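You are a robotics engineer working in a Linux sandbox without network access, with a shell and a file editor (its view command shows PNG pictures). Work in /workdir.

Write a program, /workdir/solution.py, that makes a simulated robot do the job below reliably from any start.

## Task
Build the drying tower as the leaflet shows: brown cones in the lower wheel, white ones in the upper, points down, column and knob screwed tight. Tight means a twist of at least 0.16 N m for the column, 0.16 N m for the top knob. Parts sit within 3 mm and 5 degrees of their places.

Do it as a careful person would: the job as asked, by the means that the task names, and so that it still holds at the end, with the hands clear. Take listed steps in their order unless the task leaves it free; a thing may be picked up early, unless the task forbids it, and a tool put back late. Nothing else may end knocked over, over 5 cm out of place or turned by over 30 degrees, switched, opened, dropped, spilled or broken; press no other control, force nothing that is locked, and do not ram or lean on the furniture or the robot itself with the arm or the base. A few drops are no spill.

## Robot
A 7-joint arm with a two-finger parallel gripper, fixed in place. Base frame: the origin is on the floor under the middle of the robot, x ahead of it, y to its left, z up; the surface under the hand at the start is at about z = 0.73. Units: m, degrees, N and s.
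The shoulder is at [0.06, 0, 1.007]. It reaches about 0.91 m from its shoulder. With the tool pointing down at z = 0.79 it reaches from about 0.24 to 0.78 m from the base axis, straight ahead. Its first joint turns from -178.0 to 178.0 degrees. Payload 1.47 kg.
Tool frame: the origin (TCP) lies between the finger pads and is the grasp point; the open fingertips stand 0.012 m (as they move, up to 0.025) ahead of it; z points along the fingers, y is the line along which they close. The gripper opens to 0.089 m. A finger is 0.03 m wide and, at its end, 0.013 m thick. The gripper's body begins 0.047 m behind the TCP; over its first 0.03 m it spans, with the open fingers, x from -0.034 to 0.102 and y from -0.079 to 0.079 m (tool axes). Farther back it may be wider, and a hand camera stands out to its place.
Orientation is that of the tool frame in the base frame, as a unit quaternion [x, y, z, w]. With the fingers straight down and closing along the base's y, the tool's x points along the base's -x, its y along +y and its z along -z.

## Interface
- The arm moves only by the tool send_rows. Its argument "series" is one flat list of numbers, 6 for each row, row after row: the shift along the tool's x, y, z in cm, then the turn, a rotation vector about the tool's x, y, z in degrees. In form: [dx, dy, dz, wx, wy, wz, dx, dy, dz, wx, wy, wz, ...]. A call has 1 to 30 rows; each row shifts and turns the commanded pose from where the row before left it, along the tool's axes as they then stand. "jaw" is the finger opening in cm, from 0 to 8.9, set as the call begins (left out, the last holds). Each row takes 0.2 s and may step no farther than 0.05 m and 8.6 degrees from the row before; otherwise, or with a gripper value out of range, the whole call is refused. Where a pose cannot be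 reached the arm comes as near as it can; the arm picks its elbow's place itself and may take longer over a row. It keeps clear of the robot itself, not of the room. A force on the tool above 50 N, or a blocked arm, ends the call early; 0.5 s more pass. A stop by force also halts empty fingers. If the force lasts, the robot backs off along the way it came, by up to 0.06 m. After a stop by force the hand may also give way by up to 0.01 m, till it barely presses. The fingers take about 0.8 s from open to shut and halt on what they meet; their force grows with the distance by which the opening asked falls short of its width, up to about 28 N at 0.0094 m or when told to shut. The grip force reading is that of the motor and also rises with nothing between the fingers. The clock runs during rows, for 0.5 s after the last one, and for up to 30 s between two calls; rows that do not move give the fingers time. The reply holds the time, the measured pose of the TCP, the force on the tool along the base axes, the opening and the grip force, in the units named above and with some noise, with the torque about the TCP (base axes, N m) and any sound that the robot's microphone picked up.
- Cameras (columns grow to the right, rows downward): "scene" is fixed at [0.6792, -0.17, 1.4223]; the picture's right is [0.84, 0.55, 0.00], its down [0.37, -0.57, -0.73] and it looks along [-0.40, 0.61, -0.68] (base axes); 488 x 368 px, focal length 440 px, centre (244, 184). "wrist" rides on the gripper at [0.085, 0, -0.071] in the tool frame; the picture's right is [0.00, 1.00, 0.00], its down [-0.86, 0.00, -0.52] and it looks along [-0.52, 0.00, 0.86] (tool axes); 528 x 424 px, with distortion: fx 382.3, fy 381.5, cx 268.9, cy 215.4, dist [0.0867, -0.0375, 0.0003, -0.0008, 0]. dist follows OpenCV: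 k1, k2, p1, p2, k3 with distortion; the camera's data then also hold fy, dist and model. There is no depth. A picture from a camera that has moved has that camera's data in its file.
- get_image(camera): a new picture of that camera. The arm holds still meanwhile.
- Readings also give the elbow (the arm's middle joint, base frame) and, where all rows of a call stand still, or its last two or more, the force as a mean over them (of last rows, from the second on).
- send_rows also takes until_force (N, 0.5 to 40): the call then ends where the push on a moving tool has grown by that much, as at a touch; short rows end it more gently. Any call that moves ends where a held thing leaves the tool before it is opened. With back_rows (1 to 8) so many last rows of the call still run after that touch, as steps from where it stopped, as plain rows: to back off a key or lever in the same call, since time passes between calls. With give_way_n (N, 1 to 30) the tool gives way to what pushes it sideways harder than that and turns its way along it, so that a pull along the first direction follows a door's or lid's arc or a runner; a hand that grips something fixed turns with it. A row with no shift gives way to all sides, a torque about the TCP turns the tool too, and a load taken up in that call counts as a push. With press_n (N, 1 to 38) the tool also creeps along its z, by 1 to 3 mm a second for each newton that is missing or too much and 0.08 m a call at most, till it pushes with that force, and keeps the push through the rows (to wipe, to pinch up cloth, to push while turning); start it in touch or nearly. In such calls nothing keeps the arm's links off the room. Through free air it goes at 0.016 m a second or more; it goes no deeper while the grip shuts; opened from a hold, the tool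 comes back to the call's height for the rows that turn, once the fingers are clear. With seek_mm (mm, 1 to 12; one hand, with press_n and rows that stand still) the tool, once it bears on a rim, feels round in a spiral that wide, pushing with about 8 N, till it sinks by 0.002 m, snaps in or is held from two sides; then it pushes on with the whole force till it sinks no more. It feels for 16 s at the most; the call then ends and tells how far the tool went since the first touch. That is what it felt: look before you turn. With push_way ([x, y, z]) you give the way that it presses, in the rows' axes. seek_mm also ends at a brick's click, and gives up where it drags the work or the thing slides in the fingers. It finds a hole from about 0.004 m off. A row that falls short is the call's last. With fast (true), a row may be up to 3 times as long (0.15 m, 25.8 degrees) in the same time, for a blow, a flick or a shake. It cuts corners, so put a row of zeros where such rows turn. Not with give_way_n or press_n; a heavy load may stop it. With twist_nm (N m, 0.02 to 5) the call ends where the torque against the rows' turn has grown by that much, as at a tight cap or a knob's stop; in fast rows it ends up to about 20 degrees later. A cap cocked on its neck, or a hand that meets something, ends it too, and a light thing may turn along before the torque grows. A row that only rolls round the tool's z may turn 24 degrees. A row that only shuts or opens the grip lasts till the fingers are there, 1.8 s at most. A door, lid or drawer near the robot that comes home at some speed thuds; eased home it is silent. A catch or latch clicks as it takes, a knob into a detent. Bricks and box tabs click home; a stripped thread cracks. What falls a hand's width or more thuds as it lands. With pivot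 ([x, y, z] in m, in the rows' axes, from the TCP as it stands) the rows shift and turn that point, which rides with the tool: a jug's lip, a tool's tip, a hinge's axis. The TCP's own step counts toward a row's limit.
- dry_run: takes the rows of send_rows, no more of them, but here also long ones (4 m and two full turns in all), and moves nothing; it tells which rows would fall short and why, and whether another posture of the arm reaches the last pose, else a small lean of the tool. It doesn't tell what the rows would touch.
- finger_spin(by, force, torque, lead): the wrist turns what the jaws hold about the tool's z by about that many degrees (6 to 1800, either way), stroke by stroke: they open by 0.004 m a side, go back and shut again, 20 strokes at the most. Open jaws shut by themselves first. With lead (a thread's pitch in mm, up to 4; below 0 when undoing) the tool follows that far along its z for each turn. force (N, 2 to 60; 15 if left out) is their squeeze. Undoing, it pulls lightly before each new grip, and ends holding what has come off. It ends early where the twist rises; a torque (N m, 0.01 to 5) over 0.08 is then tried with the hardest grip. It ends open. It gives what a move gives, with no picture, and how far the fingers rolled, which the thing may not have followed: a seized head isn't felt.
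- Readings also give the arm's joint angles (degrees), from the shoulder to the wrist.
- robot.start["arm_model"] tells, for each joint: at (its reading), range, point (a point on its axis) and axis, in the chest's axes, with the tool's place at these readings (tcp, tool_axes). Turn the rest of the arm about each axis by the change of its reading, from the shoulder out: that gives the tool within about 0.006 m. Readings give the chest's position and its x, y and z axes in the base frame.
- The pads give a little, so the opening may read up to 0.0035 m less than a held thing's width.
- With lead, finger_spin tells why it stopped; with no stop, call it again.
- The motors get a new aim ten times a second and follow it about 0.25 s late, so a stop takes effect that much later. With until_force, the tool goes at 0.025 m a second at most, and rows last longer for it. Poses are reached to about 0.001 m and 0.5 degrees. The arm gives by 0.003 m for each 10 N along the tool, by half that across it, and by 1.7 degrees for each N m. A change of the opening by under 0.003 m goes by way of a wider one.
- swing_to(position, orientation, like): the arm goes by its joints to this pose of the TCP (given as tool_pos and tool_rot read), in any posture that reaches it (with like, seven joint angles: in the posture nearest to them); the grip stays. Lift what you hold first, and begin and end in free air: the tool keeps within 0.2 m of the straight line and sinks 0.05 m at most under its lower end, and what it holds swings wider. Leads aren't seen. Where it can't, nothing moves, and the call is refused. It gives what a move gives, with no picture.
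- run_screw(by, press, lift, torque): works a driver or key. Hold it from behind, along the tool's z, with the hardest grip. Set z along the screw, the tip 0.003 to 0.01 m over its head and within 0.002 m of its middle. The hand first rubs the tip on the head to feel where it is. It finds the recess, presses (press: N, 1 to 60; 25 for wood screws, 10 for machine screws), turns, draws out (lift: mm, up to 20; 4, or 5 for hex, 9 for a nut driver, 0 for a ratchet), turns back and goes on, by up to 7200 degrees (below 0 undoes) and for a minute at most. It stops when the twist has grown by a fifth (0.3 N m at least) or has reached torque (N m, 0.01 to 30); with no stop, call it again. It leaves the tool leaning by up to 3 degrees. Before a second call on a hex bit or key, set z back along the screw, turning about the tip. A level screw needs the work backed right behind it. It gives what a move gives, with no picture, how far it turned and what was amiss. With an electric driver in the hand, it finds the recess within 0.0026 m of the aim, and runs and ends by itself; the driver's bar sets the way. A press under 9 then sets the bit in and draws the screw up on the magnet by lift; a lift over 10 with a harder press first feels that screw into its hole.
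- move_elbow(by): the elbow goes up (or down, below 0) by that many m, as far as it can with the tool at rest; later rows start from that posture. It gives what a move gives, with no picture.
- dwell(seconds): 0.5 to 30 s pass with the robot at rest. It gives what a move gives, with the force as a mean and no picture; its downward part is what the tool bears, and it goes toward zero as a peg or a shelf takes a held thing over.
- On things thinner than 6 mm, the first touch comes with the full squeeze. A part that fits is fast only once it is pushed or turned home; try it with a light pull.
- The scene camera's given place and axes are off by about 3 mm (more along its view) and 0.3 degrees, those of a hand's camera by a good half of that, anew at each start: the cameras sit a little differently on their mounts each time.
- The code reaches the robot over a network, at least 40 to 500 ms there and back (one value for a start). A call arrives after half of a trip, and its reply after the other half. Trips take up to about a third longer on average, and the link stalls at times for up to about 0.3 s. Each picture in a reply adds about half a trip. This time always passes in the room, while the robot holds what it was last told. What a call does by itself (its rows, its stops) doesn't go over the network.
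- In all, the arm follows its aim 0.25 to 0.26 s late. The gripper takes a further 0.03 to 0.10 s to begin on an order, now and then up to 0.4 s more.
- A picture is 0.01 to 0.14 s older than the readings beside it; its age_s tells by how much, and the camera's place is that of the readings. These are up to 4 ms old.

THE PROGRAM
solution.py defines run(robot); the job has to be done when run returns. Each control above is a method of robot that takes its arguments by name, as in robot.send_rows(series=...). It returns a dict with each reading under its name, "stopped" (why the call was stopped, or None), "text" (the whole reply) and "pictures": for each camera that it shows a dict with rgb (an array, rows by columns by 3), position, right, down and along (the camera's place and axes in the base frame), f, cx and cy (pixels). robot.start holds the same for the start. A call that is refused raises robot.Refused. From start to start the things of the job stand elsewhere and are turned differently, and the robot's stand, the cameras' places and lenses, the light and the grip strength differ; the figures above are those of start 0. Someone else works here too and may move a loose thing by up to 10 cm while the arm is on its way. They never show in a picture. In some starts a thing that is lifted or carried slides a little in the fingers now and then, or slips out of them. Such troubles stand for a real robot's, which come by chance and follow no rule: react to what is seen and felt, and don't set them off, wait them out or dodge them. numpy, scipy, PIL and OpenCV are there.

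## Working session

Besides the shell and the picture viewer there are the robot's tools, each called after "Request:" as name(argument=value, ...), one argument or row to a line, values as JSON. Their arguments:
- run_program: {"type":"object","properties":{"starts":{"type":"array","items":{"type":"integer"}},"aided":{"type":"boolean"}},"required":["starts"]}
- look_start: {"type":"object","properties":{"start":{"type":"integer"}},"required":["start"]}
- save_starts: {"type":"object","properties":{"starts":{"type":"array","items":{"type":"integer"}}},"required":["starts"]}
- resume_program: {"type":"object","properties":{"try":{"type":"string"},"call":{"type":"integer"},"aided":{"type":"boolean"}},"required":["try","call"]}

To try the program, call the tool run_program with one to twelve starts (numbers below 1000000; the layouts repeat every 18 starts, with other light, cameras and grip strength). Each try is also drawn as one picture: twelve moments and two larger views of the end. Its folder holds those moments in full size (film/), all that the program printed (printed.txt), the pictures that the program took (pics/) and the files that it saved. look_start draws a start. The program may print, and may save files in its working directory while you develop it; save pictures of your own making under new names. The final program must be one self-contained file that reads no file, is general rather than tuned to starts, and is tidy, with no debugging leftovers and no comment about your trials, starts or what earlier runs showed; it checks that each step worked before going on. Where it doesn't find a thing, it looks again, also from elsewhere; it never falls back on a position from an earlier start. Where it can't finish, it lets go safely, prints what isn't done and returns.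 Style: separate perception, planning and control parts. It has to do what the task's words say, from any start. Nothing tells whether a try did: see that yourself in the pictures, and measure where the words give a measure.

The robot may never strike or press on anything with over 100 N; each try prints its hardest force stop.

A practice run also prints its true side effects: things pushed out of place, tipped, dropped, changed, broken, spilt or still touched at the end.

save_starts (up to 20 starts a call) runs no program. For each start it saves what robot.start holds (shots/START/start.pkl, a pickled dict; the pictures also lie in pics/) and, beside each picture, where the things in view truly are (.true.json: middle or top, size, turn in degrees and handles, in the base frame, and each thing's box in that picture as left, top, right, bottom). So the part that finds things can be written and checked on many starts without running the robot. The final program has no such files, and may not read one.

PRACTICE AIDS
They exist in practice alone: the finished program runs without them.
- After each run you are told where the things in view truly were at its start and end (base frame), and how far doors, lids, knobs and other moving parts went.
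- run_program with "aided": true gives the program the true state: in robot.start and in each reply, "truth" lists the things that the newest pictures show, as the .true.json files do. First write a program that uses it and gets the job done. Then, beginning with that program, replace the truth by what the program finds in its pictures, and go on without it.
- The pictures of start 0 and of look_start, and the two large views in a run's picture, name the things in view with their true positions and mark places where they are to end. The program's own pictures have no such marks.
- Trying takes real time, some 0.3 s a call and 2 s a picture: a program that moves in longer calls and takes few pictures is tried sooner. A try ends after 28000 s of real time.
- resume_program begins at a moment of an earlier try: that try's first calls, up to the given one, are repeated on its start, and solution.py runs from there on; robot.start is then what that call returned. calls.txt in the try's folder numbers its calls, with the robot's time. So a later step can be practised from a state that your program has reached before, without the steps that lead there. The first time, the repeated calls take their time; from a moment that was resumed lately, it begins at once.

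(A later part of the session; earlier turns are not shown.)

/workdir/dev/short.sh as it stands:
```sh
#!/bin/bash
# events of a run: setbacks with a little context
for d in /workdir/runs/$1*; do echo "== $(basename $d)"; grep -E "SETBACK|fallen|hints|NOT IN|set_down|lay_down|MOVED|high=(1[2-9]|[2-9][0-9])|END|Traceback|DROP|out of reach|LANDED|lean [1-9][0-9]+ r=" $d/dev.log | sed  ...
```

```bash
cd /workdir && ls && wc -l src/*.py && awk 'length>120' src/*.py | head && dev/short.sh 037 | grep -vE "hints|MOVED|END" | cut -c1-130 | head -120
```

```text
build.sh
dev
dev.log
pics
runs
shots
solution.py
src
start0
tmp
   347 src/p1_kit.py
   190 src/p2_see.py
   627 src/p3_map.py
   561 src/p4_plan.py
   130 src/p5_arm.py
   465 src/p6_job.py
  2320 total
== 037_start112
#56 set_down 6 seats lean 0
  lowered high=12.4 r=0.601 roll=0 pitch=-0 off [-0.7  0.4  0. ]
  NOT IN PLACE
  NOT IN PLACE
== 037_start113
  NOT IN PLACE
#209 set_down 6 seats lean 0
== 037_start114
  NOT IN PLACE
== 037_start115
  lowered high=37.0 r=0.343 roll=12 pitch=0 off [ 0.5 -0.2  0. ]
  NOT IN PLACE
== 037_start116
  NOT IN PLACE
== 037_start117
== 037_start118
== 037_start119
  lowered high=38.7 r=0.481 roll=-96 pitch=31 off [0.3 1.2 0. ]
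  NOT IN PLACE
#218 set_down 6 seats lean 0
  NOT IN PLACE
  NOT IN PLACE
== 037_start120
#28 !!! SETBACK the part slipped in the fingers
  fallen wheel(0.63@75 z20) lean 0 share 0.85 err [0. 1. 0.] lean 0.0/0 yaw -0.3
  lowered high=36.9 r=0.527 roll=27 pitch=0 off [0.4 0.3 0. ]
== 037_start121
  lowered high=37.1 r=0.481 roll=29 pitch=0 off [ 0.3 -0.1  0. ]
== 037_start122
#42 set_down 6 seats lean 0
  NOT IN PLACE
  NOT IN PLACE
  lowered high=36.4 r=0.534 roll=0 pitch=-0 off [ 0.7 -0.5  0. ]
#229 set_down 6 seats lean 0
  NOT IN PLACE
== 037_start123
#26 !!! SETBACK the wheel is not where it was
  fallen wheel(0.67@70 z20) lean 0 share 0.85 err [ 1.3 -0.3  0. ] lean 0.0/0 yaw 0.3
  lowered high=37.8 r=0.405 roll=-4 pitch=0 off [0.6 1.  0. ]
#89 set_down 6 seats lean 0
#105 !!! SETBACK the part slipped in the fingers
#105 lay_down 
  fallen column(0.56@19 z12) lean 91 share 0.55 err [ 1.9  0.5 -0.6] lean 90.9/91
  fallen wheel(0.48@70 z20) lean 0 share 0.92 err [0.2 0.6 0. ] lean 0.0/0 yaw 0.5
  fallen wheel(0.48@69 z20) lean 0 share 0.90 err [0.6 0.4 0. ] lean 0.0/0 yaw 0.5
#164 take column(0.56@19 z12) lean 91 r=0.565 roll=6 pitch=0
#172 set_down 24 seats lean 90
  fallen column(0.43@20 z12) lean 91 share 0.65 err [0.9 0.3 0.5] lean 90.8/91
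#188 take column(0.43@20 z12) lean 91 r=0.430 roll=-100 pitch=-10
#195 set_down 6 seats lean 0
```

```bash
cd /workdir && cat src/p1_kit.py src/p2_see.py
```

```text
"""Builds the cone drying tower.

The file has five parts: the shapes of the kit and the hand, perception (pictures to poses),
planning (poses to grasps and ways), control (the robot's calls) and the job itself.
Lengths are in metres, angles in degrees, poses in the robot's base frame.
"""
import collections
import contextlib
import functools
import itertools
from dataclasses import dataclass, field, replace

import cv2
import numpy as np
from scipy.ndimage import gaussian_filter, maximum_filter
from scipy.optimize import least_squares
from scipy.spatial.distance import cdist
from scipy.spatial.transform import Rotation

# ======================================================================================
# Shapes of the kit and of the hand
# ======================================================================================

TABLE = 0.73
UP = np.array([0.0, 0.0, 1.0])
SHOULDER = np.array([0.06, 0.0])


def unit(vector):
    return vector / np.maximum(np.linalg.norm(vector, axis=-1, keepdims=True), 1e-12)


def heading(angle):
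    """The level unit vector at this angle from the base's x."""
    return np.array([np.cos(np.radians(angle)), np.sin(np.radians(angle)), 0.0])


def bearing(vector):
    return float(np.degrees(np.arctan2(vector[1], vector[0])))


def azimuth(point):
    return bearing(point[:2] - SHOULDER)


def reach_of(point):
    return level_distance(point, SHOULDER)


def wrap(angle, period=360.0):
    return (angle + period / 2) % period - period / 2


def about_z(angle):
    return Rotation.from_euler("z", angle, degrees=True)


def at_height(point, z):
    return np.array([point[0], point[1], z])


def level_distance(a, b):
    return float(np.hypot(a[0] - b[0], a[1] - b[1]))


def circle(radius, height, count):
    angles = np.linspace(0, 2 * np.pi, count, endpoint=False)
    return np.c_[radius * np.cos(angles), radius * np.sin(angles), np.full(count, height)]


@dataclass(frozen=True)
class Pose:
    position: np.ndarray
    rotation: Rotation = field(default_factory=Rotation.identity)

    def __mul__(self, other):
        return Pose(self.apply(other.position), self.rotation * other.rotation)

    def apply(self, points):
        return self.rotation.apply(points) + self.position

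    def inverse(self):
        back = self.rotation.inv()
        return Pose(-back.apply(self.position), back)

    def shifted(self, offset):
        return Pose(self.position + offset, self.rotation)

    @property
    def axis(self):
        return self.rotation.apply(UP)

    @property
    def yaw(self):
        return bearing(self.rotation.apply([1.0, 0.0, 0.0]))

    @property
    def lean(self):
        return float(np.degrees(np.arccos(np.clip(self.axis[2], -1, 1))))


class Turned:
    """A turned part: (height, radius) pairs from its underside up, the rims of its holes, a bore right through."""

    def __init__(self, name, profile, rims=(), bore=0.0):
        self.name, self.bore = name, bore
        self.profile = np.array(profile)
        self.rims = [(0.0, 0.0, h, r) for h, r in profile] + list(rims)
        self.height, self.radius = self.profile.max(axis=0)
        corners = np.vstack([self.profile, [self.height, 0.0]])
        rings = np.vstack([np.linspace(a, b, int(np.linalg.norm(b - a) / 0.007) + 2)
                           for a, b in zip(corners, corners[1:])])
        self.skin = np.vstack([circle(r, h, max(int(r * 900), 6)) for h, r in rings])

    def distance(self, points):
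        """Distance of points in the part's frame from its surface, below zero inside."""
        h, r = points[..., 2], np.hypot(points[..., 0], points[..., 1])
        nearest = np.full(h.shape, np.inf)
        for (h0, r0), (h1, r1) in zip(self.profile, self.profile[1:]):
            if h1 > h0:
                sideways = r - np.interp(h, [h0, h1], [r0, r1])
                nearest = np.minimum(nearest, box_distance([sideways, np.maximum(h0 - h, h - h1)]))
        return np.maximum(nearest, self.bore - r) if self.bore else nearest

    def edges(self, eye):
        """Points and tangents of the rims and of the flanks' outlines as seen from the eye."""
        points, tangents = [], []
        for x, y, h, r in self.rims:
            count = int(np.clip(r * 2500, 24, 90))
            points.append(circle(r, h, count) + [x, y, 0.0])
            tangents.append(np.cross(UP, circle(1.0, 0.0, count)))
        for (h0, r0), (h1, r1) in zip(self.profile, self.profile[1:]):
            if h1 - h0 < 0.008:
                continue
            slope = (r1 - r0) / (h1 - h0)
            cosine = (r0 + slope * (eye[2] - h0)) / max(np.hypot(eye[0], eye[1]), 1e-6)
            if abs(cosine) >= 1:
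                continue
            h = np.arange(h0 + 0.002, h1 - 0.001, 0.002)
            for side in (-1, 1):
                out = heading(bearing(eye) + side * np.degrees(np.arccos(cosine)))
                points.append(np.outer(r0 + slope * (h - h0), out) + np.outer(h, UP))
                tangents.append(np.tile(UP + slope * out, (len(h), 1)))
        return np.vstack(points), np.vstack(tangents)


class Slab:
    """A box that stands on its underside."""

    def __init__(self, name, length, width, height):
        self.name = name
        self.half = np.array([length, width, height]) / 2
        self.height, self.radius = height, float(np.hypot(length, width)) / 2
        grid = np.array(list(itertools.product(*(np.linspace(-half, half, int(half / 0.003)) for half in self.half))))
        self.skin = grid[np.isclose(np.abs(grid), self.half).any(axis=1)] + height / 2 * UP

    def distance(self, points):
        excess = np.abs(points - self.half[2] * UP) - self.half
        return box_distance([excess[..., 0], excess[..., 1], excess[..., 2]])

    def edges(self, eye):
        corners = np.array([(-1, -1, 2), (1, -1, 2), (1, 1, 2), (-1, 1, 2)]) * self.half
        points, tangents = [], []
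        for a, b in zip(corners, np.roll(corners, -1, axis=0)):
            for drop in (0.0, self.height):
                points.append(np.linspace(a, b, 26)[1:-1] - drop * UP)
                tangents.append(np.tile(unit(b - a), (24, 1)))
        return np.vstack(points), np.vstack(tangents)


def box_distance(excess):
    """Signed distance from a box, given by how far a point lies beyond it along each axis."""
    excess = np.array(excess)
    return np.sqrt((np.maximum(excess, 0) ** 2).sum(axis=0)) + np.minimum(excess.max(axis=0), 0)


@dataclass(eq=False)
class Body:
    shape: object
    pose: Pose

    @property
    def position(self):
        return self.pose.position

    def point(self, height):
        return self.pose.apply(height * UP)

    @property
    def middle(self):
        return self.point(self.shape.height / 2)

    @staticmethod
    def along(shape, middle, axis):
        """The body that has its middle at this place and its axis this way."""
        lean = np.degrees(np.arccos(np.clip(axis[2], -1, 1)))
        turn = Rotation.from_euler("ZY", [bearing(axis), lean], degrees=True)
        return Body(shape, Pose(middle - shape.height / 2 * axis, turn))

    def flipped(self):
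        return Body.along(self.shape, self.middle, -self.pose.axis)

    def spun(self, angle):
        return Body(self.shape, self.pose * Pose(np.zeros(3), about_z(angle)))

    def distance(self, points):
        local = (points - self.position) @ self.pose.rotation.as_matrix()
        return self.shape.distance(local)


class Group:
    """The shape of several bodies that move as one, in the frame of the first."""

    def __init__(self, bodies):
        self.members = [Body(body.shape, bodies[0].pose.inverse() * body.pose) for body in bodies]
        self.name, self.radius = bodies[0].shape.name, bodies[0].shape.radius
        self.height = max(member.point(member.shape.height)[2] for member in self.members)

    def distance(self, points):
        return np.min([member.distance(points) for member in self.members], axis=0)

    def edges(self, eye):
        found = [(member.pose, *member.shape.edges(member.pose.inverse().apply(eye))) for member in self.members]
        return (np.vstack([pose.apply(points) for pose, points, _ in found]),
                np.vstack([pose.rotation.apply(tangents) for pose, _, tangents in found]))


HOLE_CIRCLE, HOLE_STEP, DISC = 0.046, 72.0, 0.024
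WHEEL_HOLES = [HOLE_CIRCLE * heading(k * HOLE_STEP) + DISC * UP for k in range(5)]
FOOT = Turned("foot", [(0, .07), (.01, .07), (.01, .016), (.02, .016), (.02, .005), (.059, .005),
                       (.059, .004), (.0705, .004)])
WHEEL = Turned("wheel", [(0, .06), (DISC, .06), (DISC, .016), (.04, .016)],
               [(0, 0, .04, .0054)] + [(*hole, .006) for hole in WHEEL_HOLES], bore=.0054)
COLUMN = Turned("column", [(0, .013), (.02, .013), (.02, .012), (.0625, .012), (.0625, .005),
                           (.1015, .005), (.1015, .004), (.1125, .004)])
KNOB = Turned("knob", [(0, .0108), (.005, .0108), (.005, .0146), (.0177, .0146), (.0222, .0127)], [(0, 0, 0, .004)])
BROWN = Turned("brown cone", [(0, .003), (.084, .006)])
WHITE = Turned("white cone", [(0, .003), (.084, .006)])
CONES = (BROWN, WHITE)
BLOCK = Slab("carrying block", 0.198, 0.098, 0.03)
BLOCK_SLOTS = [np.array([0.038 * i, side * 0.0225, 0.008]) for side in (-1, 1) for i in range(-2, 3)]


@dataclass(frozen=True)
class Step:
    """A part as the leaflet mounts it, with its final height over the table.

    It meets its stud or hole by `entry` above that height, and slides down to `rest` above it or lower.
    """

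    shape: Turned
    height: float
    entry: float
    rest: float = 0.007
    torque: float = 0.0


STEPS = [Step(WHEEL, 0.020, 0.0505),
         Step(COLUMN, 0.060, 0.0105, rest=0.0065, torque=0.28),
         *[Step(BROWN, 0.023, 0.021, rest=0.0126)] * 5,
         Step(WHEEL, 0.122, 0.0505),
         Step(KNOB, 0.162, 0.0105, rest=0.009, torque=0.23),
         *[Step(WHITE, 0.125, 0.021, rest=0.0126)] * 5]
WHEEL_STEPS = [number for number, step in enumerate(STEPS) if step.shape is WHEEL]


@dataclass(frozen=True)
class Tower:
    """The tower so far: where it stands, the hole that each mounted part took, how its wheels are turned."""

    position: np.ndarray
    holes: tuple = ()
    yaws: tuple = (0.0, 0.0)

    @property
    def done(self):
        return len(self.holes)

    @property
    def level(self):
        """Which wheel is the uppermost so far."""
        return int(self.done > WHEEL_STEPS[1])

    def bodies(self):
        return [Body(FOOT, Pose(self.position)),
                *(Body(STEPS[number].shape, self.place(number, hole)) for number, hole in enumerate(self.holes))]

    @property
    def disc(self):
        """The uppermost wheel, or the foot while there is none."""
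        return [body for body in self.bodies if body.shape in (FOOT, WHEEL)][-1]

    @property
    def top(self):
        """That disc and all that was mounted after it."""
        return self.bodies[self.bodies.index(self.disc):]

    @property
    def cones(self):
        """The cones in the uppermost wheel."""
        return [body for body in self.top if body.shape in CONES]

    def place(self, number, hole=None):
        turn = about_z(self.yaws[number >= WHEEL_STEPS[1]])
        aside = 0.0 if hole is None else turn.apply(at_height(WHEEL_HOLES[hole], 0.0))
        return Pose(self.position + STEPS[number].height * UP + aside, turn)

    def open_holes(self):
        """The holes that the next part may take; None stands for the tower's axis."""
        if STEPS[self.done].shape not in CONES:
            return [None]
        return [hole for hole in range(5) if hole not in self.holes[WHEEL_STEPS[self.level]:]]

    def without(self, cone):
        """The tower after a cone has left its uppermost wheel."""
        number = self.bodies.index(cone) - 1
        return replace(self, holes=self.holes[:number] + self.holes[number + 1:])

    def turned(self, level, yaw):
        return replace(self, yaws=(*self.yaws[:level], yaw, *self.yaws[level + 1:]))


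def fingertip(opening):
    """How far the fingertips stand ahead of the TCP."""
    return -0.030 + float(np.sqrt(0.055 ** 2 - (opening / 2 - 0.009) ** 2))


def finger_boxes(opening):
    """The fingers as boxes in the tool frame, each as its ranges in x, y and z."""
    tip, inner = fingertip(opening), opening / 2
    steps = [(0.015, 0.008, 0.0, 0.02), (0.015, 0.013, 0.018, 0.05), (0.017, 0.024, 0.04, 0.075)]
    return [((-half, half), (side * inner, side * (inner + thick)), (tip - far, tip - near))
            for side in (-1, 1) for half, thick, near, far in steps]


def hand_boxes(opening):
    """The fingers, their links, the gripper's body, the box on its back, the camera and the wrist."""
    links = opening / 2 + 0.035
    return finger_boxes(opening) + [((-0.018, 0.018), (-links, -opening / 2), (-0.047, -0.03)),
                                    ((-0.018, 0.018), (opening / 2, links), (-0.047, -0.03)),
                                    ((-0.012, 0.012), (-0.082, 0.082), (-0.1, -0.045)),
                                    ((-0.034, 0.034), (-0.053, 0.053), (-0.1, -0.047)),
                                    ((-0.059, -0.03), (-0.018, 0.018), (-0.125, -0.078)),
                                    ((0.068, 0.107), (-0.016, 0.016), (-0.105, -0.062)),
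                                    ((0.03, 0.085), (-0.008, 0.008), (-0.135, -0.085)),
                                    ((-0.042, 0.042), (-0.056, 0.056), (-0.3, -0.1))]


# ======================================================================================
# Perception
# ======================================================================================

class View:
    """One picture with its camera. The mount is the camera's offset from its given pose."""

    def __init__(self, picture, mount=np.zeros(6), tool=None, opening=None):
        self.image = cv2.GaussianBlur(np.asarray(picture["rgb"], np.float32), (0, 0), 0.7)
        self.focal = np.array([picture["f"], picture.get("fy", picture["f"])])
        self.centre = np.array([picture["cx"], picture["cy"]])
        self.distortion = picture.get("dist", [0.0] * 5)
        axes = np.column_stack([picture["right"], picture["down"], picture["along"]])
        self.given = Pose(np.array(picture["position"], float), Rotation.from_matrix(axes))
        self.tool, self.materials = tool, {}
        self.remount(mount)
        self.clear = np.zeros(self.image.shape[:2], np.float32)
        self.clear[3:-3, 3:-3] = 1
        if tool is not None:
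            for box in finger_boxes(opening):
                corners = self.project(tool.apply(list(itertools.product(*box))))
                hull = cv2.convexHull(np.round(corners).astype(np.int32))
                cv2.fillConvexPoly(self.clear, hull, 0)
                cv2.polylines(self.clear, [hull], True, 0, 7 if mount.any() else 25)

    def remount(self, mount):
        pose = self.given * Pose(mount[:3], Rotation.from_rotvec(mount[3:]))
        self.eye, self.axes = pose.position, pose.rotation.as_matrix()

    def project(self, points):
        local = (points - self.eye) @ self.axes
        depth = np.maximum(local[..., 2], 1e-3)
        x, y = local[..., 0] / depth, local[..., 1] / depth
        k1, k2, p1, p2, k3 = self.distortion
        r2 = np.minimum(x * x + y * y, 1.5)
        gain = 1 + r2 * (k1 + r2 * (k2 + r2 * k3))
        bent = np.stack([x * gain + 2 * p1 * x * y + p2 * (r2 + 2 * x * x),
                         y * gain + 2 * p2 * x * y + p1 * (r2 + 2 * y * y)], axis=-1)
        return bent * self.focal + self.centre


def sample(image, pixels):
    """Values of an image at pixel positions (any shape, ending in 2); zero outside it."""
    pixels = np.clip(pixels, -1e4, 1e4).astype(np.float32)
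    grid = pixels.reshape(len(pixels), -1, 2)
    return cv2.remap(image, grid, None, cv2.INTER_LINEAR).reshape(pixels.shape[:-1] + image.shape[2:])


def in_sight(view, points, bodies):
    """Which points neither the fingers nor any of the bodies hide."""
    free = sample(view.clear, view.project(points)) > 0.99
    rays = unit(view.eye - points)
    along = points[:, None] + rays[:, None] * np.arange(0.002, 0.2, 0.003)[:, None]
    for body in bodies:
        middle = body.point(body.shape.height / 2) - points
        near = np.linalg.norm(np.cross(middle, rays), axis=1) < np.hypot(body.shape.radius, body.shape.height / 2)
        near &= free
        if near.any():
            free[near] = body.distance(along[near]).min(axis=1) > -0.0002
    return free


class Outline:
    """The visible edges of a body in one view, with the picture's contrast across each."""

    STEP = 0.5

    def __init__(self, view, body, others, reach):
        self.view = view
        local, tangents = body.shape.edges(body.pose.inverse().apply(view.eye))
        points = body.pose.apply(local)
        keep = in_sight(view, points, [body, *others])
        self.local, points = local[keep], points[keep]
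        self.pixels = view.project(points)
        self.offsets = np.arange(-reach - 1, reach + 1.01, self.STEP)
        if not keep.any():
            self.normals, self.contrast = self.pixels, np.zeros((0, len(self.offsets)))
            return
        along = unit(view.project(points + 1e-4 * body.pose.rotation.apply(tangents[keep])) - self.pixels)
        self.normals = along[:, ::-1] * [1, -1]
        line = self.pixels[:, None] + self.normals[:, None] * self.offsets[:, None]
        colours = sum(sample(view.image, line + k * along[:, None]) for k in (-1, 0, 1)) / 3
        if body.shape is BROWN and body.pose.lean > 20:
            # On the table a brown cone stands out less than its shadow, so only the hue counts.
            light = colours.mean(axis=2, keepdims=True)
            colours = 128 + 450 * (colours - light) / (light + 20)
        slope = np.linalg.norm(np.gradient(colours, self.STEP, axis=1), axis=2)
        self.contrast = slope / (colours.mean(axis=(1, 2))[:, None] + 30) * (sample(view.clear, line) > 0.99)

    def moved(self, pose):
        """How far each edge point moves across its edge, in pixels, if the body has this pose."""
        return ((self.view.project(pose.apply(self.local)) - self.pixels) * self.normals).sum(axis=1)

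    def agreement(self, moves):
        """Summed contrast for each column of edge movements."""
        scaled = self.contrast / (self.contrast.max(axis=1, keepdims=True) + 0.04)
        index = np.round((moves - self.offsets[0]) / self.STEP).astype(int)
        return np.take_along_axis(scaled, np.clip(index, 0, len(self.offsets) - 1), axis=1).sum(axis=0)

    def peaks(self):
        """Offset of the likeliest edge from each point, and how much that edge counts."""
        left, middle, right = self.contrast[:, :-2], self.contrast[:, 1:-1], self.contrast[:, 2:]
        nearness = np.exp(-(self.offsets[1:-1] / self.offsets[-1]) ** 2)
        merit = middle * nearness * (middle > left) * (middle >= right) * (left > 0) * (right > 0)
        rows, best = np.arange(len(merit)), merit.argmax(axis=1)
        a, b, c = left[rows, best], middle[rows, best], right[rows, best]
        offset = self.offsets[1:-1][best] + self.STEP * np.clip((c - a) / (4 * b - 2 * a - 2 * c + 1e-9), -1, 1)
        return offset, (merit[rows, best] > 0) * b ** 2 / (b ** 2 + 0.04 ** 2)


def nudged(pose, change, pivot):
    """The pose shifted by change[:3] and turned by the rotation vector change[3:] about the pivot."""
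    turn = Rotation.from_rotvec(change[3:])
    return Pose(pivot + turn.apply(pose.position - pivot) + change[:3], turn * pose.rotation)


SLIDE = np.diag([0.01, 0.01, 0, 0, 0, 0])[:2]
SLIDE_AND_SPIN = np.diag([0.01, 0.01, 0, 0, 0, 0.3])[[0, 1, 5]]
ANY_WAY = np.diag([0.01, 0.01, 0.01, 0.2, 0.2, 0.2])


def search(views, body, ways, extent, others=(), pivot=None, reach=24):
    """The best match of the body's edges on a grid of changes: each way, times -extent to extent."""
    pivot = body.position if pivot is None else pivot
    grid = np.array(list(itertools.product(np.linspace(-extent, extent, 41), repeat=len(ways))))
    total = np.zeros(len(grid))
    for view in views:
        outline = Outline(view, body, others, reach)
        if len(outline.local):
            rates = np.column_stack([outline.moved(nudged(body.pose, 0.01 * way, pivot)) / 0.01 for way in ways])
            total += outline.agreement(rates @ grid.T)
    best = grid[np.argmax(total - 1e-3 * np.abs(grid).sum(axis=1))]
    return replace(body, pose=nudged(body.pose, best @ ways, pivot))


def fit(views, body, ways, others=(), pivot=None, reaches=(4, 3, 2, 2)):
    """Fits the body to the edges near its outline. Each way is a change of pose of likely size.

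    Returns the fitted body and the share of its visible edges that the pictures confirm.
    """
    pivot = body.position if pivot is None else pivot
    start, amounts, share = body.pose, np.zeros(len(ways)), 0.0
    for reach in reaches:
        outlines = [o for o in (Outline(v, body, others, reach) for v in views) if len(o.local)]
        if sum(len(o.local) for o in outlines) < 12:
            return body, 0.0
        offsets, weights = map(np.concatenate, zip(*(o.peaks() for o in outlines)))
        trials = [nudged(start, (amounts + 0.01 * e) @ ways, pivot) for e in np.eye(len(ways))]
        rates = np.column_stack([np.concatenate([o.moved(p) for o in outlines]) / 0.01 for p in trials])
        step = np.zeros(len(ways))
        for _ in range(6):
            trust = weights / (1 + ((rates @ step - offsets) / (0.35 * reach)) ** 2) ** 2
            step = np.linalg.solve(rates.T @ (trust[:, None] * rates) + np.eye(len(ways)),
                                   rates.T @ (trust * offsets) - amounts)
        amounts += step
        body = replace(body, pose=nudged(start, amounts @ ways, pivot))
        share = float(np.mean(weights * (np.abs(rates @ step - offsets) < 1.0)))
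    return body, share


def calibrate(sightings):
    """The hand camera's offset from its given pose, from views of upright bodies on the table.

    Each sighting is a body and the views that show it. The offset is zero if too few edges were found.
    """
    marks = []
    for number, (body, views) in enumerate(sightings):
        for view in views:
            single = search([view], body, SLIDE, 1.2, reach=32)
            single, share = fit([view], single, ANY_WAY[[0, 1, 2, 5]])
            outline = Outline(view, single, (), 2)
            if share > 0.35 and len(outline.local) > 60:
                offsets, weights = outline.peaks()
                marks.append((number, view, single.pose.rotation.apply(outline.local), outline.normals,
                              outline.pixels + outline.normals * offsets[:, None], np.sqrt(weights)))
    if len(marks) < 4:
        return np.zeros(6)
    scale = np.array([0.003] * 3 + [0.004] * 3)

    def misfit(values):
        errors = [values[:6]]
        for number, view, points, normals, pixels, weights in marks:
            view.remount(values[:6] * scale)
            place = sightings[number][0].position + 0.003 * np.append(values[6 + 2 * number:][:2], 0)
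            errors.append(((view.project(points + place) - pixels) * normals).sum(axis=1) * weights)
        return np.concatenate(errors)

    return least_squares(misfit, np.zeros(6 + 2 * len(sightings)), loss="soft_l1", f_scale=0.5).x[:6] * scale
```

```bash
cd /workdir && sed -n 1,330p src/p3_map.py
```

```text
def tints(view):
    """Redness, blueness and lightness of each pixel, as logarithms."""
    red, green, blue = np.moveaxis(np.log(view.image + 4), 2, 0)
    return red - green, blue - green, (red + green + blue) / 3


def table_tint(views):
    """Redness and blueness of the bare table: the commonest warm tint in the pictures."""
    red, blue, light = np.concatenate([np.reshape(tints(v), (3, -1))[:, ::7] for v in views], axis=1)
    warm = (red - blue > 0.15) & (light > np.median(light) - 0.2)
    tint = np.median(red[warm]), np.median(blue[warm])
    for _ in range(3):
        near = warm & (np.hypot(red - tint[0], blue - tint[1]) < 0.1)
        tint = np.median(red[near]), np.median(blue[near])
    return tint


def above(value, limit, softness):
    return np.clip(0.5 + (value - limit) / (2 * softness), 0, 1)


def disc_kernel(radius):
    return cv2.getStructuringElement(cv2.MORPH_ELLIPSE, (2 * int(np.clip(radius, 1, 80)) + 1,) * 2)


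def broad(mask, radius, rim):
    """The parts of a mask that can hold a disc of this radius, with a rim around them; in pixels."""
    core = cv2.distanceTransform(mask.astype(np.uint8), cv2.DIST_L2, 5) > radius
    return cv2.distanceTransform((~core).astype(np.uint8), cv2.DIST_L2, 5) < radius + rim


def local_mean(value, weight, default, size=91):
    """The weighted mean around each pixel; it tends to the default where there is little weight."""
    return (cv2.blur(value * weight, (size, size)) + 0.05 * default) / (cv2.blur(weight, (size, size)) + 0.05)


def materials(view, tint):
    """How much each pixel looks like each material. The view keeps this for the tint asked last."""
    if tint not in view.materials:
        view.materials = {tint: classify(view, tint)}
    return view.materials[tint]


def classify(view, tint):
    """Judges the material of each pixel against the table around it."""
    red, blue, light = tints(view)
    glare = (view.image[..., 0] > 248) & (blue < tint[1] + 0.14)
    yellowness = (tint[1] - blue) * glare
    glare &= broad(glare, 7, 10)
    red, blue = (red - tint[0]) * ~glare, (blue - tint[1]) * ~glare
    wooden = above(-np.hypot(red / 0.08, blue / 0.1), -1.2, 0.3) * view.clear
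    light = light - np.average(light, weights=wooden + 1e-3)
    for size in (301, 151, 91):
        light = light - local_mean(light, wooden, 0.0, size)
        wooden *= above(light, -0.25, 0.1)
    wooden *= ~glare
    red, blue = (value - np.clip(local_mean(value, wooden, 0.0), -0.05, 0.05) * ~glare for value in (red, blue))
    wooden = above(-np.hypot(red / 0.08, blue / 0.1), -1, 0.3)
    colourless = above(red, -0.27, 0.04) * above(-blue, -0.48, 0.05)
    neutral = above(blue - red, 0.17, 0.07) * colourless
    found = {
        "table": wooden * above(light, -0.75, 0.15),
        "blue": above(blue, 0.5, 0.06),
        "green": above(-red, 0.25, 0.04) * above(-blue, -0.3, 0.06),
        "black": neutral * above(-light, 0.62, 0.15),
        "pale": neutral * above(light, -0.62, 0.15),
        "white": above(blue - red, 0.1, 0.06) * colourless,
        "dark wood": above(red, 0.02, 0.03) * above(-light, 0.4, 0.1),
        "brown": above(np.maximum(red - blue + 0.25 * np.clip(light, -0.8, 0), 2.8 * yellowness), 0.19, 0.05),
    }
    return {name: (value * view.clear).astype(np.float32) for name, value in found.items()}


def table_reaches(views, angle):
    """Whether the views show bare table in this direction from the robot."""
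    points = at_height(SHOULDER, TABLE) + np.outer(np.arange(0.4, 0.9, 0.01), heading(angle))
    tint = table_tint(views)
    return np.max([sample(materials(view, tint)["table"], view.project(points)) for view in views], axis=0).sum() > 5


class TableMap:
    """Several views of the table, merged on a level grid around the robot."""

    CELL, SPAN, VIEW_SPAN = 0.003, 0.95, 0.45

    def __init__(self, views, tint):
        self.views = views
        self.materials = [materials(view, tint) for view in views]
        eyes = np.array([view.eye[:2] for view in views])
        low = np.maximum(eyes.min(axis=0) - self.VIEW_SPAN, SHOULDER - self.SPAN)
        high = np.minimum(eyes.max(axis=0) + self.VIEW_SPAN, SHOULDER + self.SPAN)
        self.cells = np.stack(np.meshgrid(*(np.arange(a, b, self.CELL) for a, b in zip(low, high))), axis=-1)
        self.pixels = {}

    def index(self, points):
        """Row and column of the cells under these points."""
        cell = np.round((points[..., :2] - self.cells[0, 0]) / self.CELL).astype(int)
        cell = np.clip(cell, 0, np.array(self.cells.shape[1::-1]) - 1)
        return cell[..., 1], cell[..., 0]

    def layers(self, material, height):
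        """For each view: the material and the visibility on a plane this high over the table."""
        if height not in self.pixels:
            plane = np.dstack([self.cells, np.full(self.cells.shape[:2], TABLE + height)])
            self.pixels[height] = [view.project(plane).astype(np.float32) for view in self.views]
        return [(sample(found[material], pixels), sample(view.clear, pixels))
                for view, found, pixels in zip(self.views, self.materials, self.pixels[height])]

    def share(self, material, height, kernel):
        """The material's share under the kernel at each cell; it fades where little was seen."""
        amount, seen = np.sum(self.layers(material, height), axis=0)
        kernel = kernel.astype(np.float32) / kernel.sum()
        return cv2.filter2D(amount, -1, kernel) / np.maximum(cv2.filter2D(seen, -1, kernel), 0.7)

    def stencil(self, radius):
        ticks = np.arange(-int(radius / self.CELL), int(radius / self.CELL) + 1) * self.CELL
        return np.meshgrid(ticks, ticks)

    def ring(self, material, height, inner, outer):
        distance = np.hypot(*self.stencil(outer))
        return self.share(material, height, (distance >= inner) & (distance <= outer))

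    def peaks(self, score, least, apart):
        """Places on the table where the score peaks, the best first."""
        score, places = score.copy(), []
        while score.max() > least and len(places) < 8:
            row, column = np.unravel_index(score.argmax(), score.shape)
            places.append((at_height(self.cells[row, column], TABLE), float(score.max())))
            cv2.circle(score, (int(column), int(row)), int(apart / self.CELL), 0, -1)
        return places

    def candidates(self, shape, lift=0.0):
        """Places where the colours suggest that this part stands upright, this high over the table."""
        if shape is FOOT:
            score = self.ring("green", 0.01, 0.025, 0.07) - self.ring("green", 0.01, 0.073, 0.085)
        elif shape is WHEEL:
            score = self.ring("blue", lift + DISC, 0.022, 0.06) - self.ring("blue", lift + DISC, 0.066, 0.075)
        elif shape is KNOB:
            score = self.ring("black", 0.015, 0, 0.015) * self.ring("table", 0.0, 0.027, 0.04) ** 2
        else:
            metal = self.ring("pale", lift + 0.062, 0, 0.012) + self.ring("pale", lift + 0.107, 0, 0.005)
            around = sum(self.ring(material, lift + 0.062, 0.022, 0.04) for material in ("table", "blue", "green"))
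            score = metal / 2 * np.minimum(around, 1) ** 2
        return self.peaks(score, 0.2, max(shape.radius, 0.02))

    def block(self):
        """The pose in which the carrying block best covers the dark wood, and how well."""
        wood, seen = np.sum(self.layers("dark wood", BLOCK.height), axis=0)
        rough = self.ring("dark wood", BLOCK.height, 0, 0.07) * self.ring("table", 0.0, 0.11, 0.14)
        best = (None, 0.0)
        x, y = self.stencil(BLOCK.radius + 0.02)
        for place, _ in self.peaks(rough, 0.1, 0.12):
            row, column = self.index(place)
            size = len(x) // 2 + 25
            window = np.s_[max(row - size, 0):row + size, max(column - size, 0):column + size]
            for yaw in range(0, 180, 3):
                along, across = (np.abs(x * h[0] + y * h[1]) for h in (heading(yaw), heading(yaw + 90)))
                beyond = np.maximum(along - BLOCK.half[0], across - BLOCK.half[1])
                kernel = (beyond < 0) * 1.0 - ((beyond > 0.003) & (beyond < 0.02))
                score = cv2.filter2D((wood / np.maximum(seen, 1))[window], -1, kernel / (beyond < 0).sum())
                if score.max() > best[1]:
                    cell = self.cells[window][np.unravel_index(score.argmax(), score.shape)]
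                    best = (Pose(at_height(cell, TABLE), about_z(yaw)), float(score.max()))
        return best

    def bare(self):
        """The cells where some view shows the table, and the cells that any view shows."""
        table, seen = np.max(self.layers("table", 0.0), axis=0)
        return cv2.medianBlur((table > 0.5).astype(np.uint8), 5) > 0, seen > 0.5


def colour_share(views, tint, cone, others):
    """How much of the cone's visible flank has its colour."""
    values = []
    for view in views:
        points = cone.pose.apply(np.outer(np.linspace(0.1, 0.85, 16) * cone.shape.height, UP))
        points = points[in_sight(view, points, others)]
        if len(points):
            colour = materials(view, tint)["brown" if cone.shape is BROWN else "white"]
            values += list(sample(colour, view.project(points)))
    return float(np.mean(values)) if len(values) >= 4 else 0.0


def spin_to_holes(views, wheel, others=()):
    """The wheel turned so that its holes, open or filled, match the spots of other colour in the pictures."""
    trials = [wheel.spun(angle) for angle in range(0, int(HOLE_STEP), 3)]
    middles = np.array([trial.pose.apply(WHEEL_HOLES) for trial in trials]).reshape(-1, 3)
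    oddness, count = np.zeros(len(trials)), np.zeros(len(trials))
    for view in views:
        seen = in_sight(view, middles, others).reshape(len(trials), -1)
        colours = np.log(sample(view.image, view.project(middles)) + 4).reshape(*seen.shape, 3)
        if seen.any():
            change = colours - np.median(colours[seen], axis=0)
            darker, warmer = -change.mean(axis=-1), change[..., 0] - change[..., 2]
            oddness += (np.minimum(np.maximum(darker, warmer), 0.6) * seen).sum(axis=1)
            count += seen.sum(axis=1)
    return trials[int(np.argmax(oddness / (count + 1)))]


def ends_swapped(views, knob, others):
    """Whether the knob's bore, a dark spot amid one end, shows where this pose has its top."""
    darkness = []
    for height in (-0.0005, KNOB.height + 0.0005):
        points = knob.pose.apply(np.vstack([circle(0.0015, height, 6), circle(0.007, height, 6)]))
        lights = [np.log(sample(view.image, view.project(points)).sum(axis=1) + 12) for view in views
                  if in_sight(view, points, [knob, *others]).all()
                  and abs(unit(view.eye - points[0]) @ knob.pose.axis) > 0.3]
        darkness.append(np.mean([np.median(light[6:]) - light[:6].mean() for light in lights] or [0.2]))
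    return darkness[1] > darkness[0]


def slide_along(views, body, others):
    """The body moved along its axis to where the views confirm most of its edges."""
    trials = [Body(body.shape, body.pose.shifted(body.pose.axis * body.shape.height * share))
              for share in np.linspace(-0.4, 0.4, 23)]
    return max(trials, key=lambda trial: fit(views, trial, SLIDE * 0.05, others, reaches=(2,))[1])


def locate(views, body, others=(), extent=0.8):
    """Finds a body near its pose. Returns it and the share of its edges that were confirmed."""
    body = search(views, body, SLIDE, extent, others)
    if body.shape is WHEEL:
        body = spin_to_holes(views, fit(views, body, SLIDE, others)[0], others)
    body, share = fit(views, body, SLIDE_AND_SPIN if body.shape in (WHEEL, BLOCK) else SLIDE, others)
    upside_down = body.shape is KNOB and body.pose.lean < 4 and ends_swapped(views, body, others)
    return body, 0.0 if upside_down else share


def besides(bodies, body):
    return [other for other in bodies if other is not body]


def follow_tower(views, tower, others, extent=0.4):
    """The tower as the views show it near its last place, and the share of its top's edges confirmed."""
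    others = [*others, *(body for body in tower.bodies if body not in tower.top)]
    top = Body(Group(tower.top), tower.disc.pose)
    trials = [search(views, top, ways, size, others) for ways, size in ((SLIDE_AND_SPIN[2:], 0.6), (SLIDE, extent))]
    top, share = max((fit(views, trial, SLIDE_AND_SPIN, others) for trial in trials), key=lambda result: result[1])
    if tower.disc.shape is WHEEL:
        spun = spin_to_holes(views, top, others)
        if abs(wrap(spun.pose.yaw - top.pose.yaw, HOLE_STEP)) > 3:
            rivals = [(top, share), *(fit(views, spun.spun(k * HOLE_STEP), SLIDE_AND_SPIN, others) for k in range(5))]
            doubts = [np.sqrt(abs(wrap(rival.pose.yaw - top.pose.yaw))) / 80 for rival, _ in rivals]
            top, share = rivals[np.argmax(np.array([share for _, share in rivals]) - doubts)]
        tower = tower.turned(tower.level, top.pose.yaw)
    if level_distance(top.position, tower.position) > 0.0015:
        tower = replace(tower, position=at_height(top.position, TABLE))
    return tower, share


def held_pose(view, held, others):
    """The held body in the tool frame: as it was, unless the picture clearly shows it elsewhere.

    It may have slid up or down, or swung about the pads if it is held aslant.
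    A slide shows too little on a cone, and on the knob unless it is a long one.
    """
    body, pad = Body(held.shape, view.tool * held.pose), view.tool.apply(0.017 * UP)
    if held.shape is WHEEL:
        seen, _ = fit([view], body, SLIDE_AND_SPIN * [[0.1], [0.1], [1.0]], others, reaches=(9, 6, 4, 2))
        turn = seen.pose.yaw - body.pose.yaw
        held, body = held.spun(turn), body.spun(turn)
    slide, swing = np.append(UP, np.zeros(3)), np.append(np.zeros(3), view.tool.rotation.apply([0.0, 1.0, 0.0]))
    _, before = fit([view], body, np.array([0.0002 * slide]), others, pad, (2,))
    if held.shape not in CONES:
        body = search([view], body, np.array([0.01 * slide]), 1.0, others)
    ways = [slide * (0.0002 if held.shape in CONES else 0.003), swing * (0.002 if held.pose.lean > 165 else 0.03)]
    body, share = fit([view], body, np.array(ways), others, pad)
    seen = Body(held.shape, view.tool.inverse() * body.pose)
    telling = held.shape is not KNOB or np.linalg.norm(seen.position - held.position) > 0.0035
    return seen if telling and share > max(before + 0.06, 0.3) else held


def seated_pose(views, body, others):
    """A mounted body as the views show it: it may ride high or lean. A cone's height shows too little to search for."""
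    if body.shape not in CONES:
        body = search(views, body, ANY_WAY[[2]], 1.2, others)
    return fit(views, body, ANY_WAY[2:5] * 0.3, others)


def in_place(views, body, bodies):
    """Whether the views show a mounted body upright and all the way down."""
    seen, share = seated_pose(views, body, besides(bodies, body))
    return share > 0.35 and abs(seen.position[2] - body.position[2]) < 0.0035 and seen.pose.lean < 5


def find_upright(table, shape, count, others):
    """Up to so many parts of this shape that stand on the table clear of the others, surest first."""
    found = []
    for place, colour in table.candidates(shape) if count else []:
        if all(other.distance(place + 0.002 * UP) > shape.radius - 0.008 for other in others):
            body, edges = locate(table.views, Body(shape, Pose(place)), others)
            if colour * edges > 0.2:
                found.append((colour * edges, body))
    best = []
    for _, body in sorted(found, key=lambda item: -item[0]):
        if all(level_distance(body.position, other.position) > 1.5 * shape.radius for other in best):
            best.append(body)
    return best[:count]


def find_cones(views, tint, poses, others):
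    """The cones that stand in any of these poses, the surest first."""
    found = []
    for pose in poses:
        around = [*others, *(Body(WHITE, other) for other in poses if other is not pose)]
        share, shape = max(((colour_share(views, tint, Body(shape, pose), around), shape) for shape in CONES),
                           key=lambda option: option[0])
        found.append((share, Body(shape, pose)))
    return [cone for share, cone in sorted(found, key=lambda option: -option[0]) if share > 0.45]


def find_tower(table, tower):
    """The tower, at its last place or elsewhere on the table; None if it is not found."""
    lift = tower.disc.position[2] - TABLE if tower else 0.0
    trials = [replace(tower, position=place) if tower else Tower(place)
              for place, _ in table.candidates(tower.disc.shape if tower else FOOT, lift)[:3]]
    best = (0.3, None)
    for trial in [tower] * bool(tower) + trials:
        trial, share = follow_tower(table.views, trial, [], 0.8)
        if share > best[0] + 0.1:
            best = (share, trial)
    return best[1]


MATERIALS = {WHEEL: "blue", COLUMN: "pale", KNOB: "black", BROWN: "brown", WHITE: "pale"}


def depth_map(view, bodies):
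```

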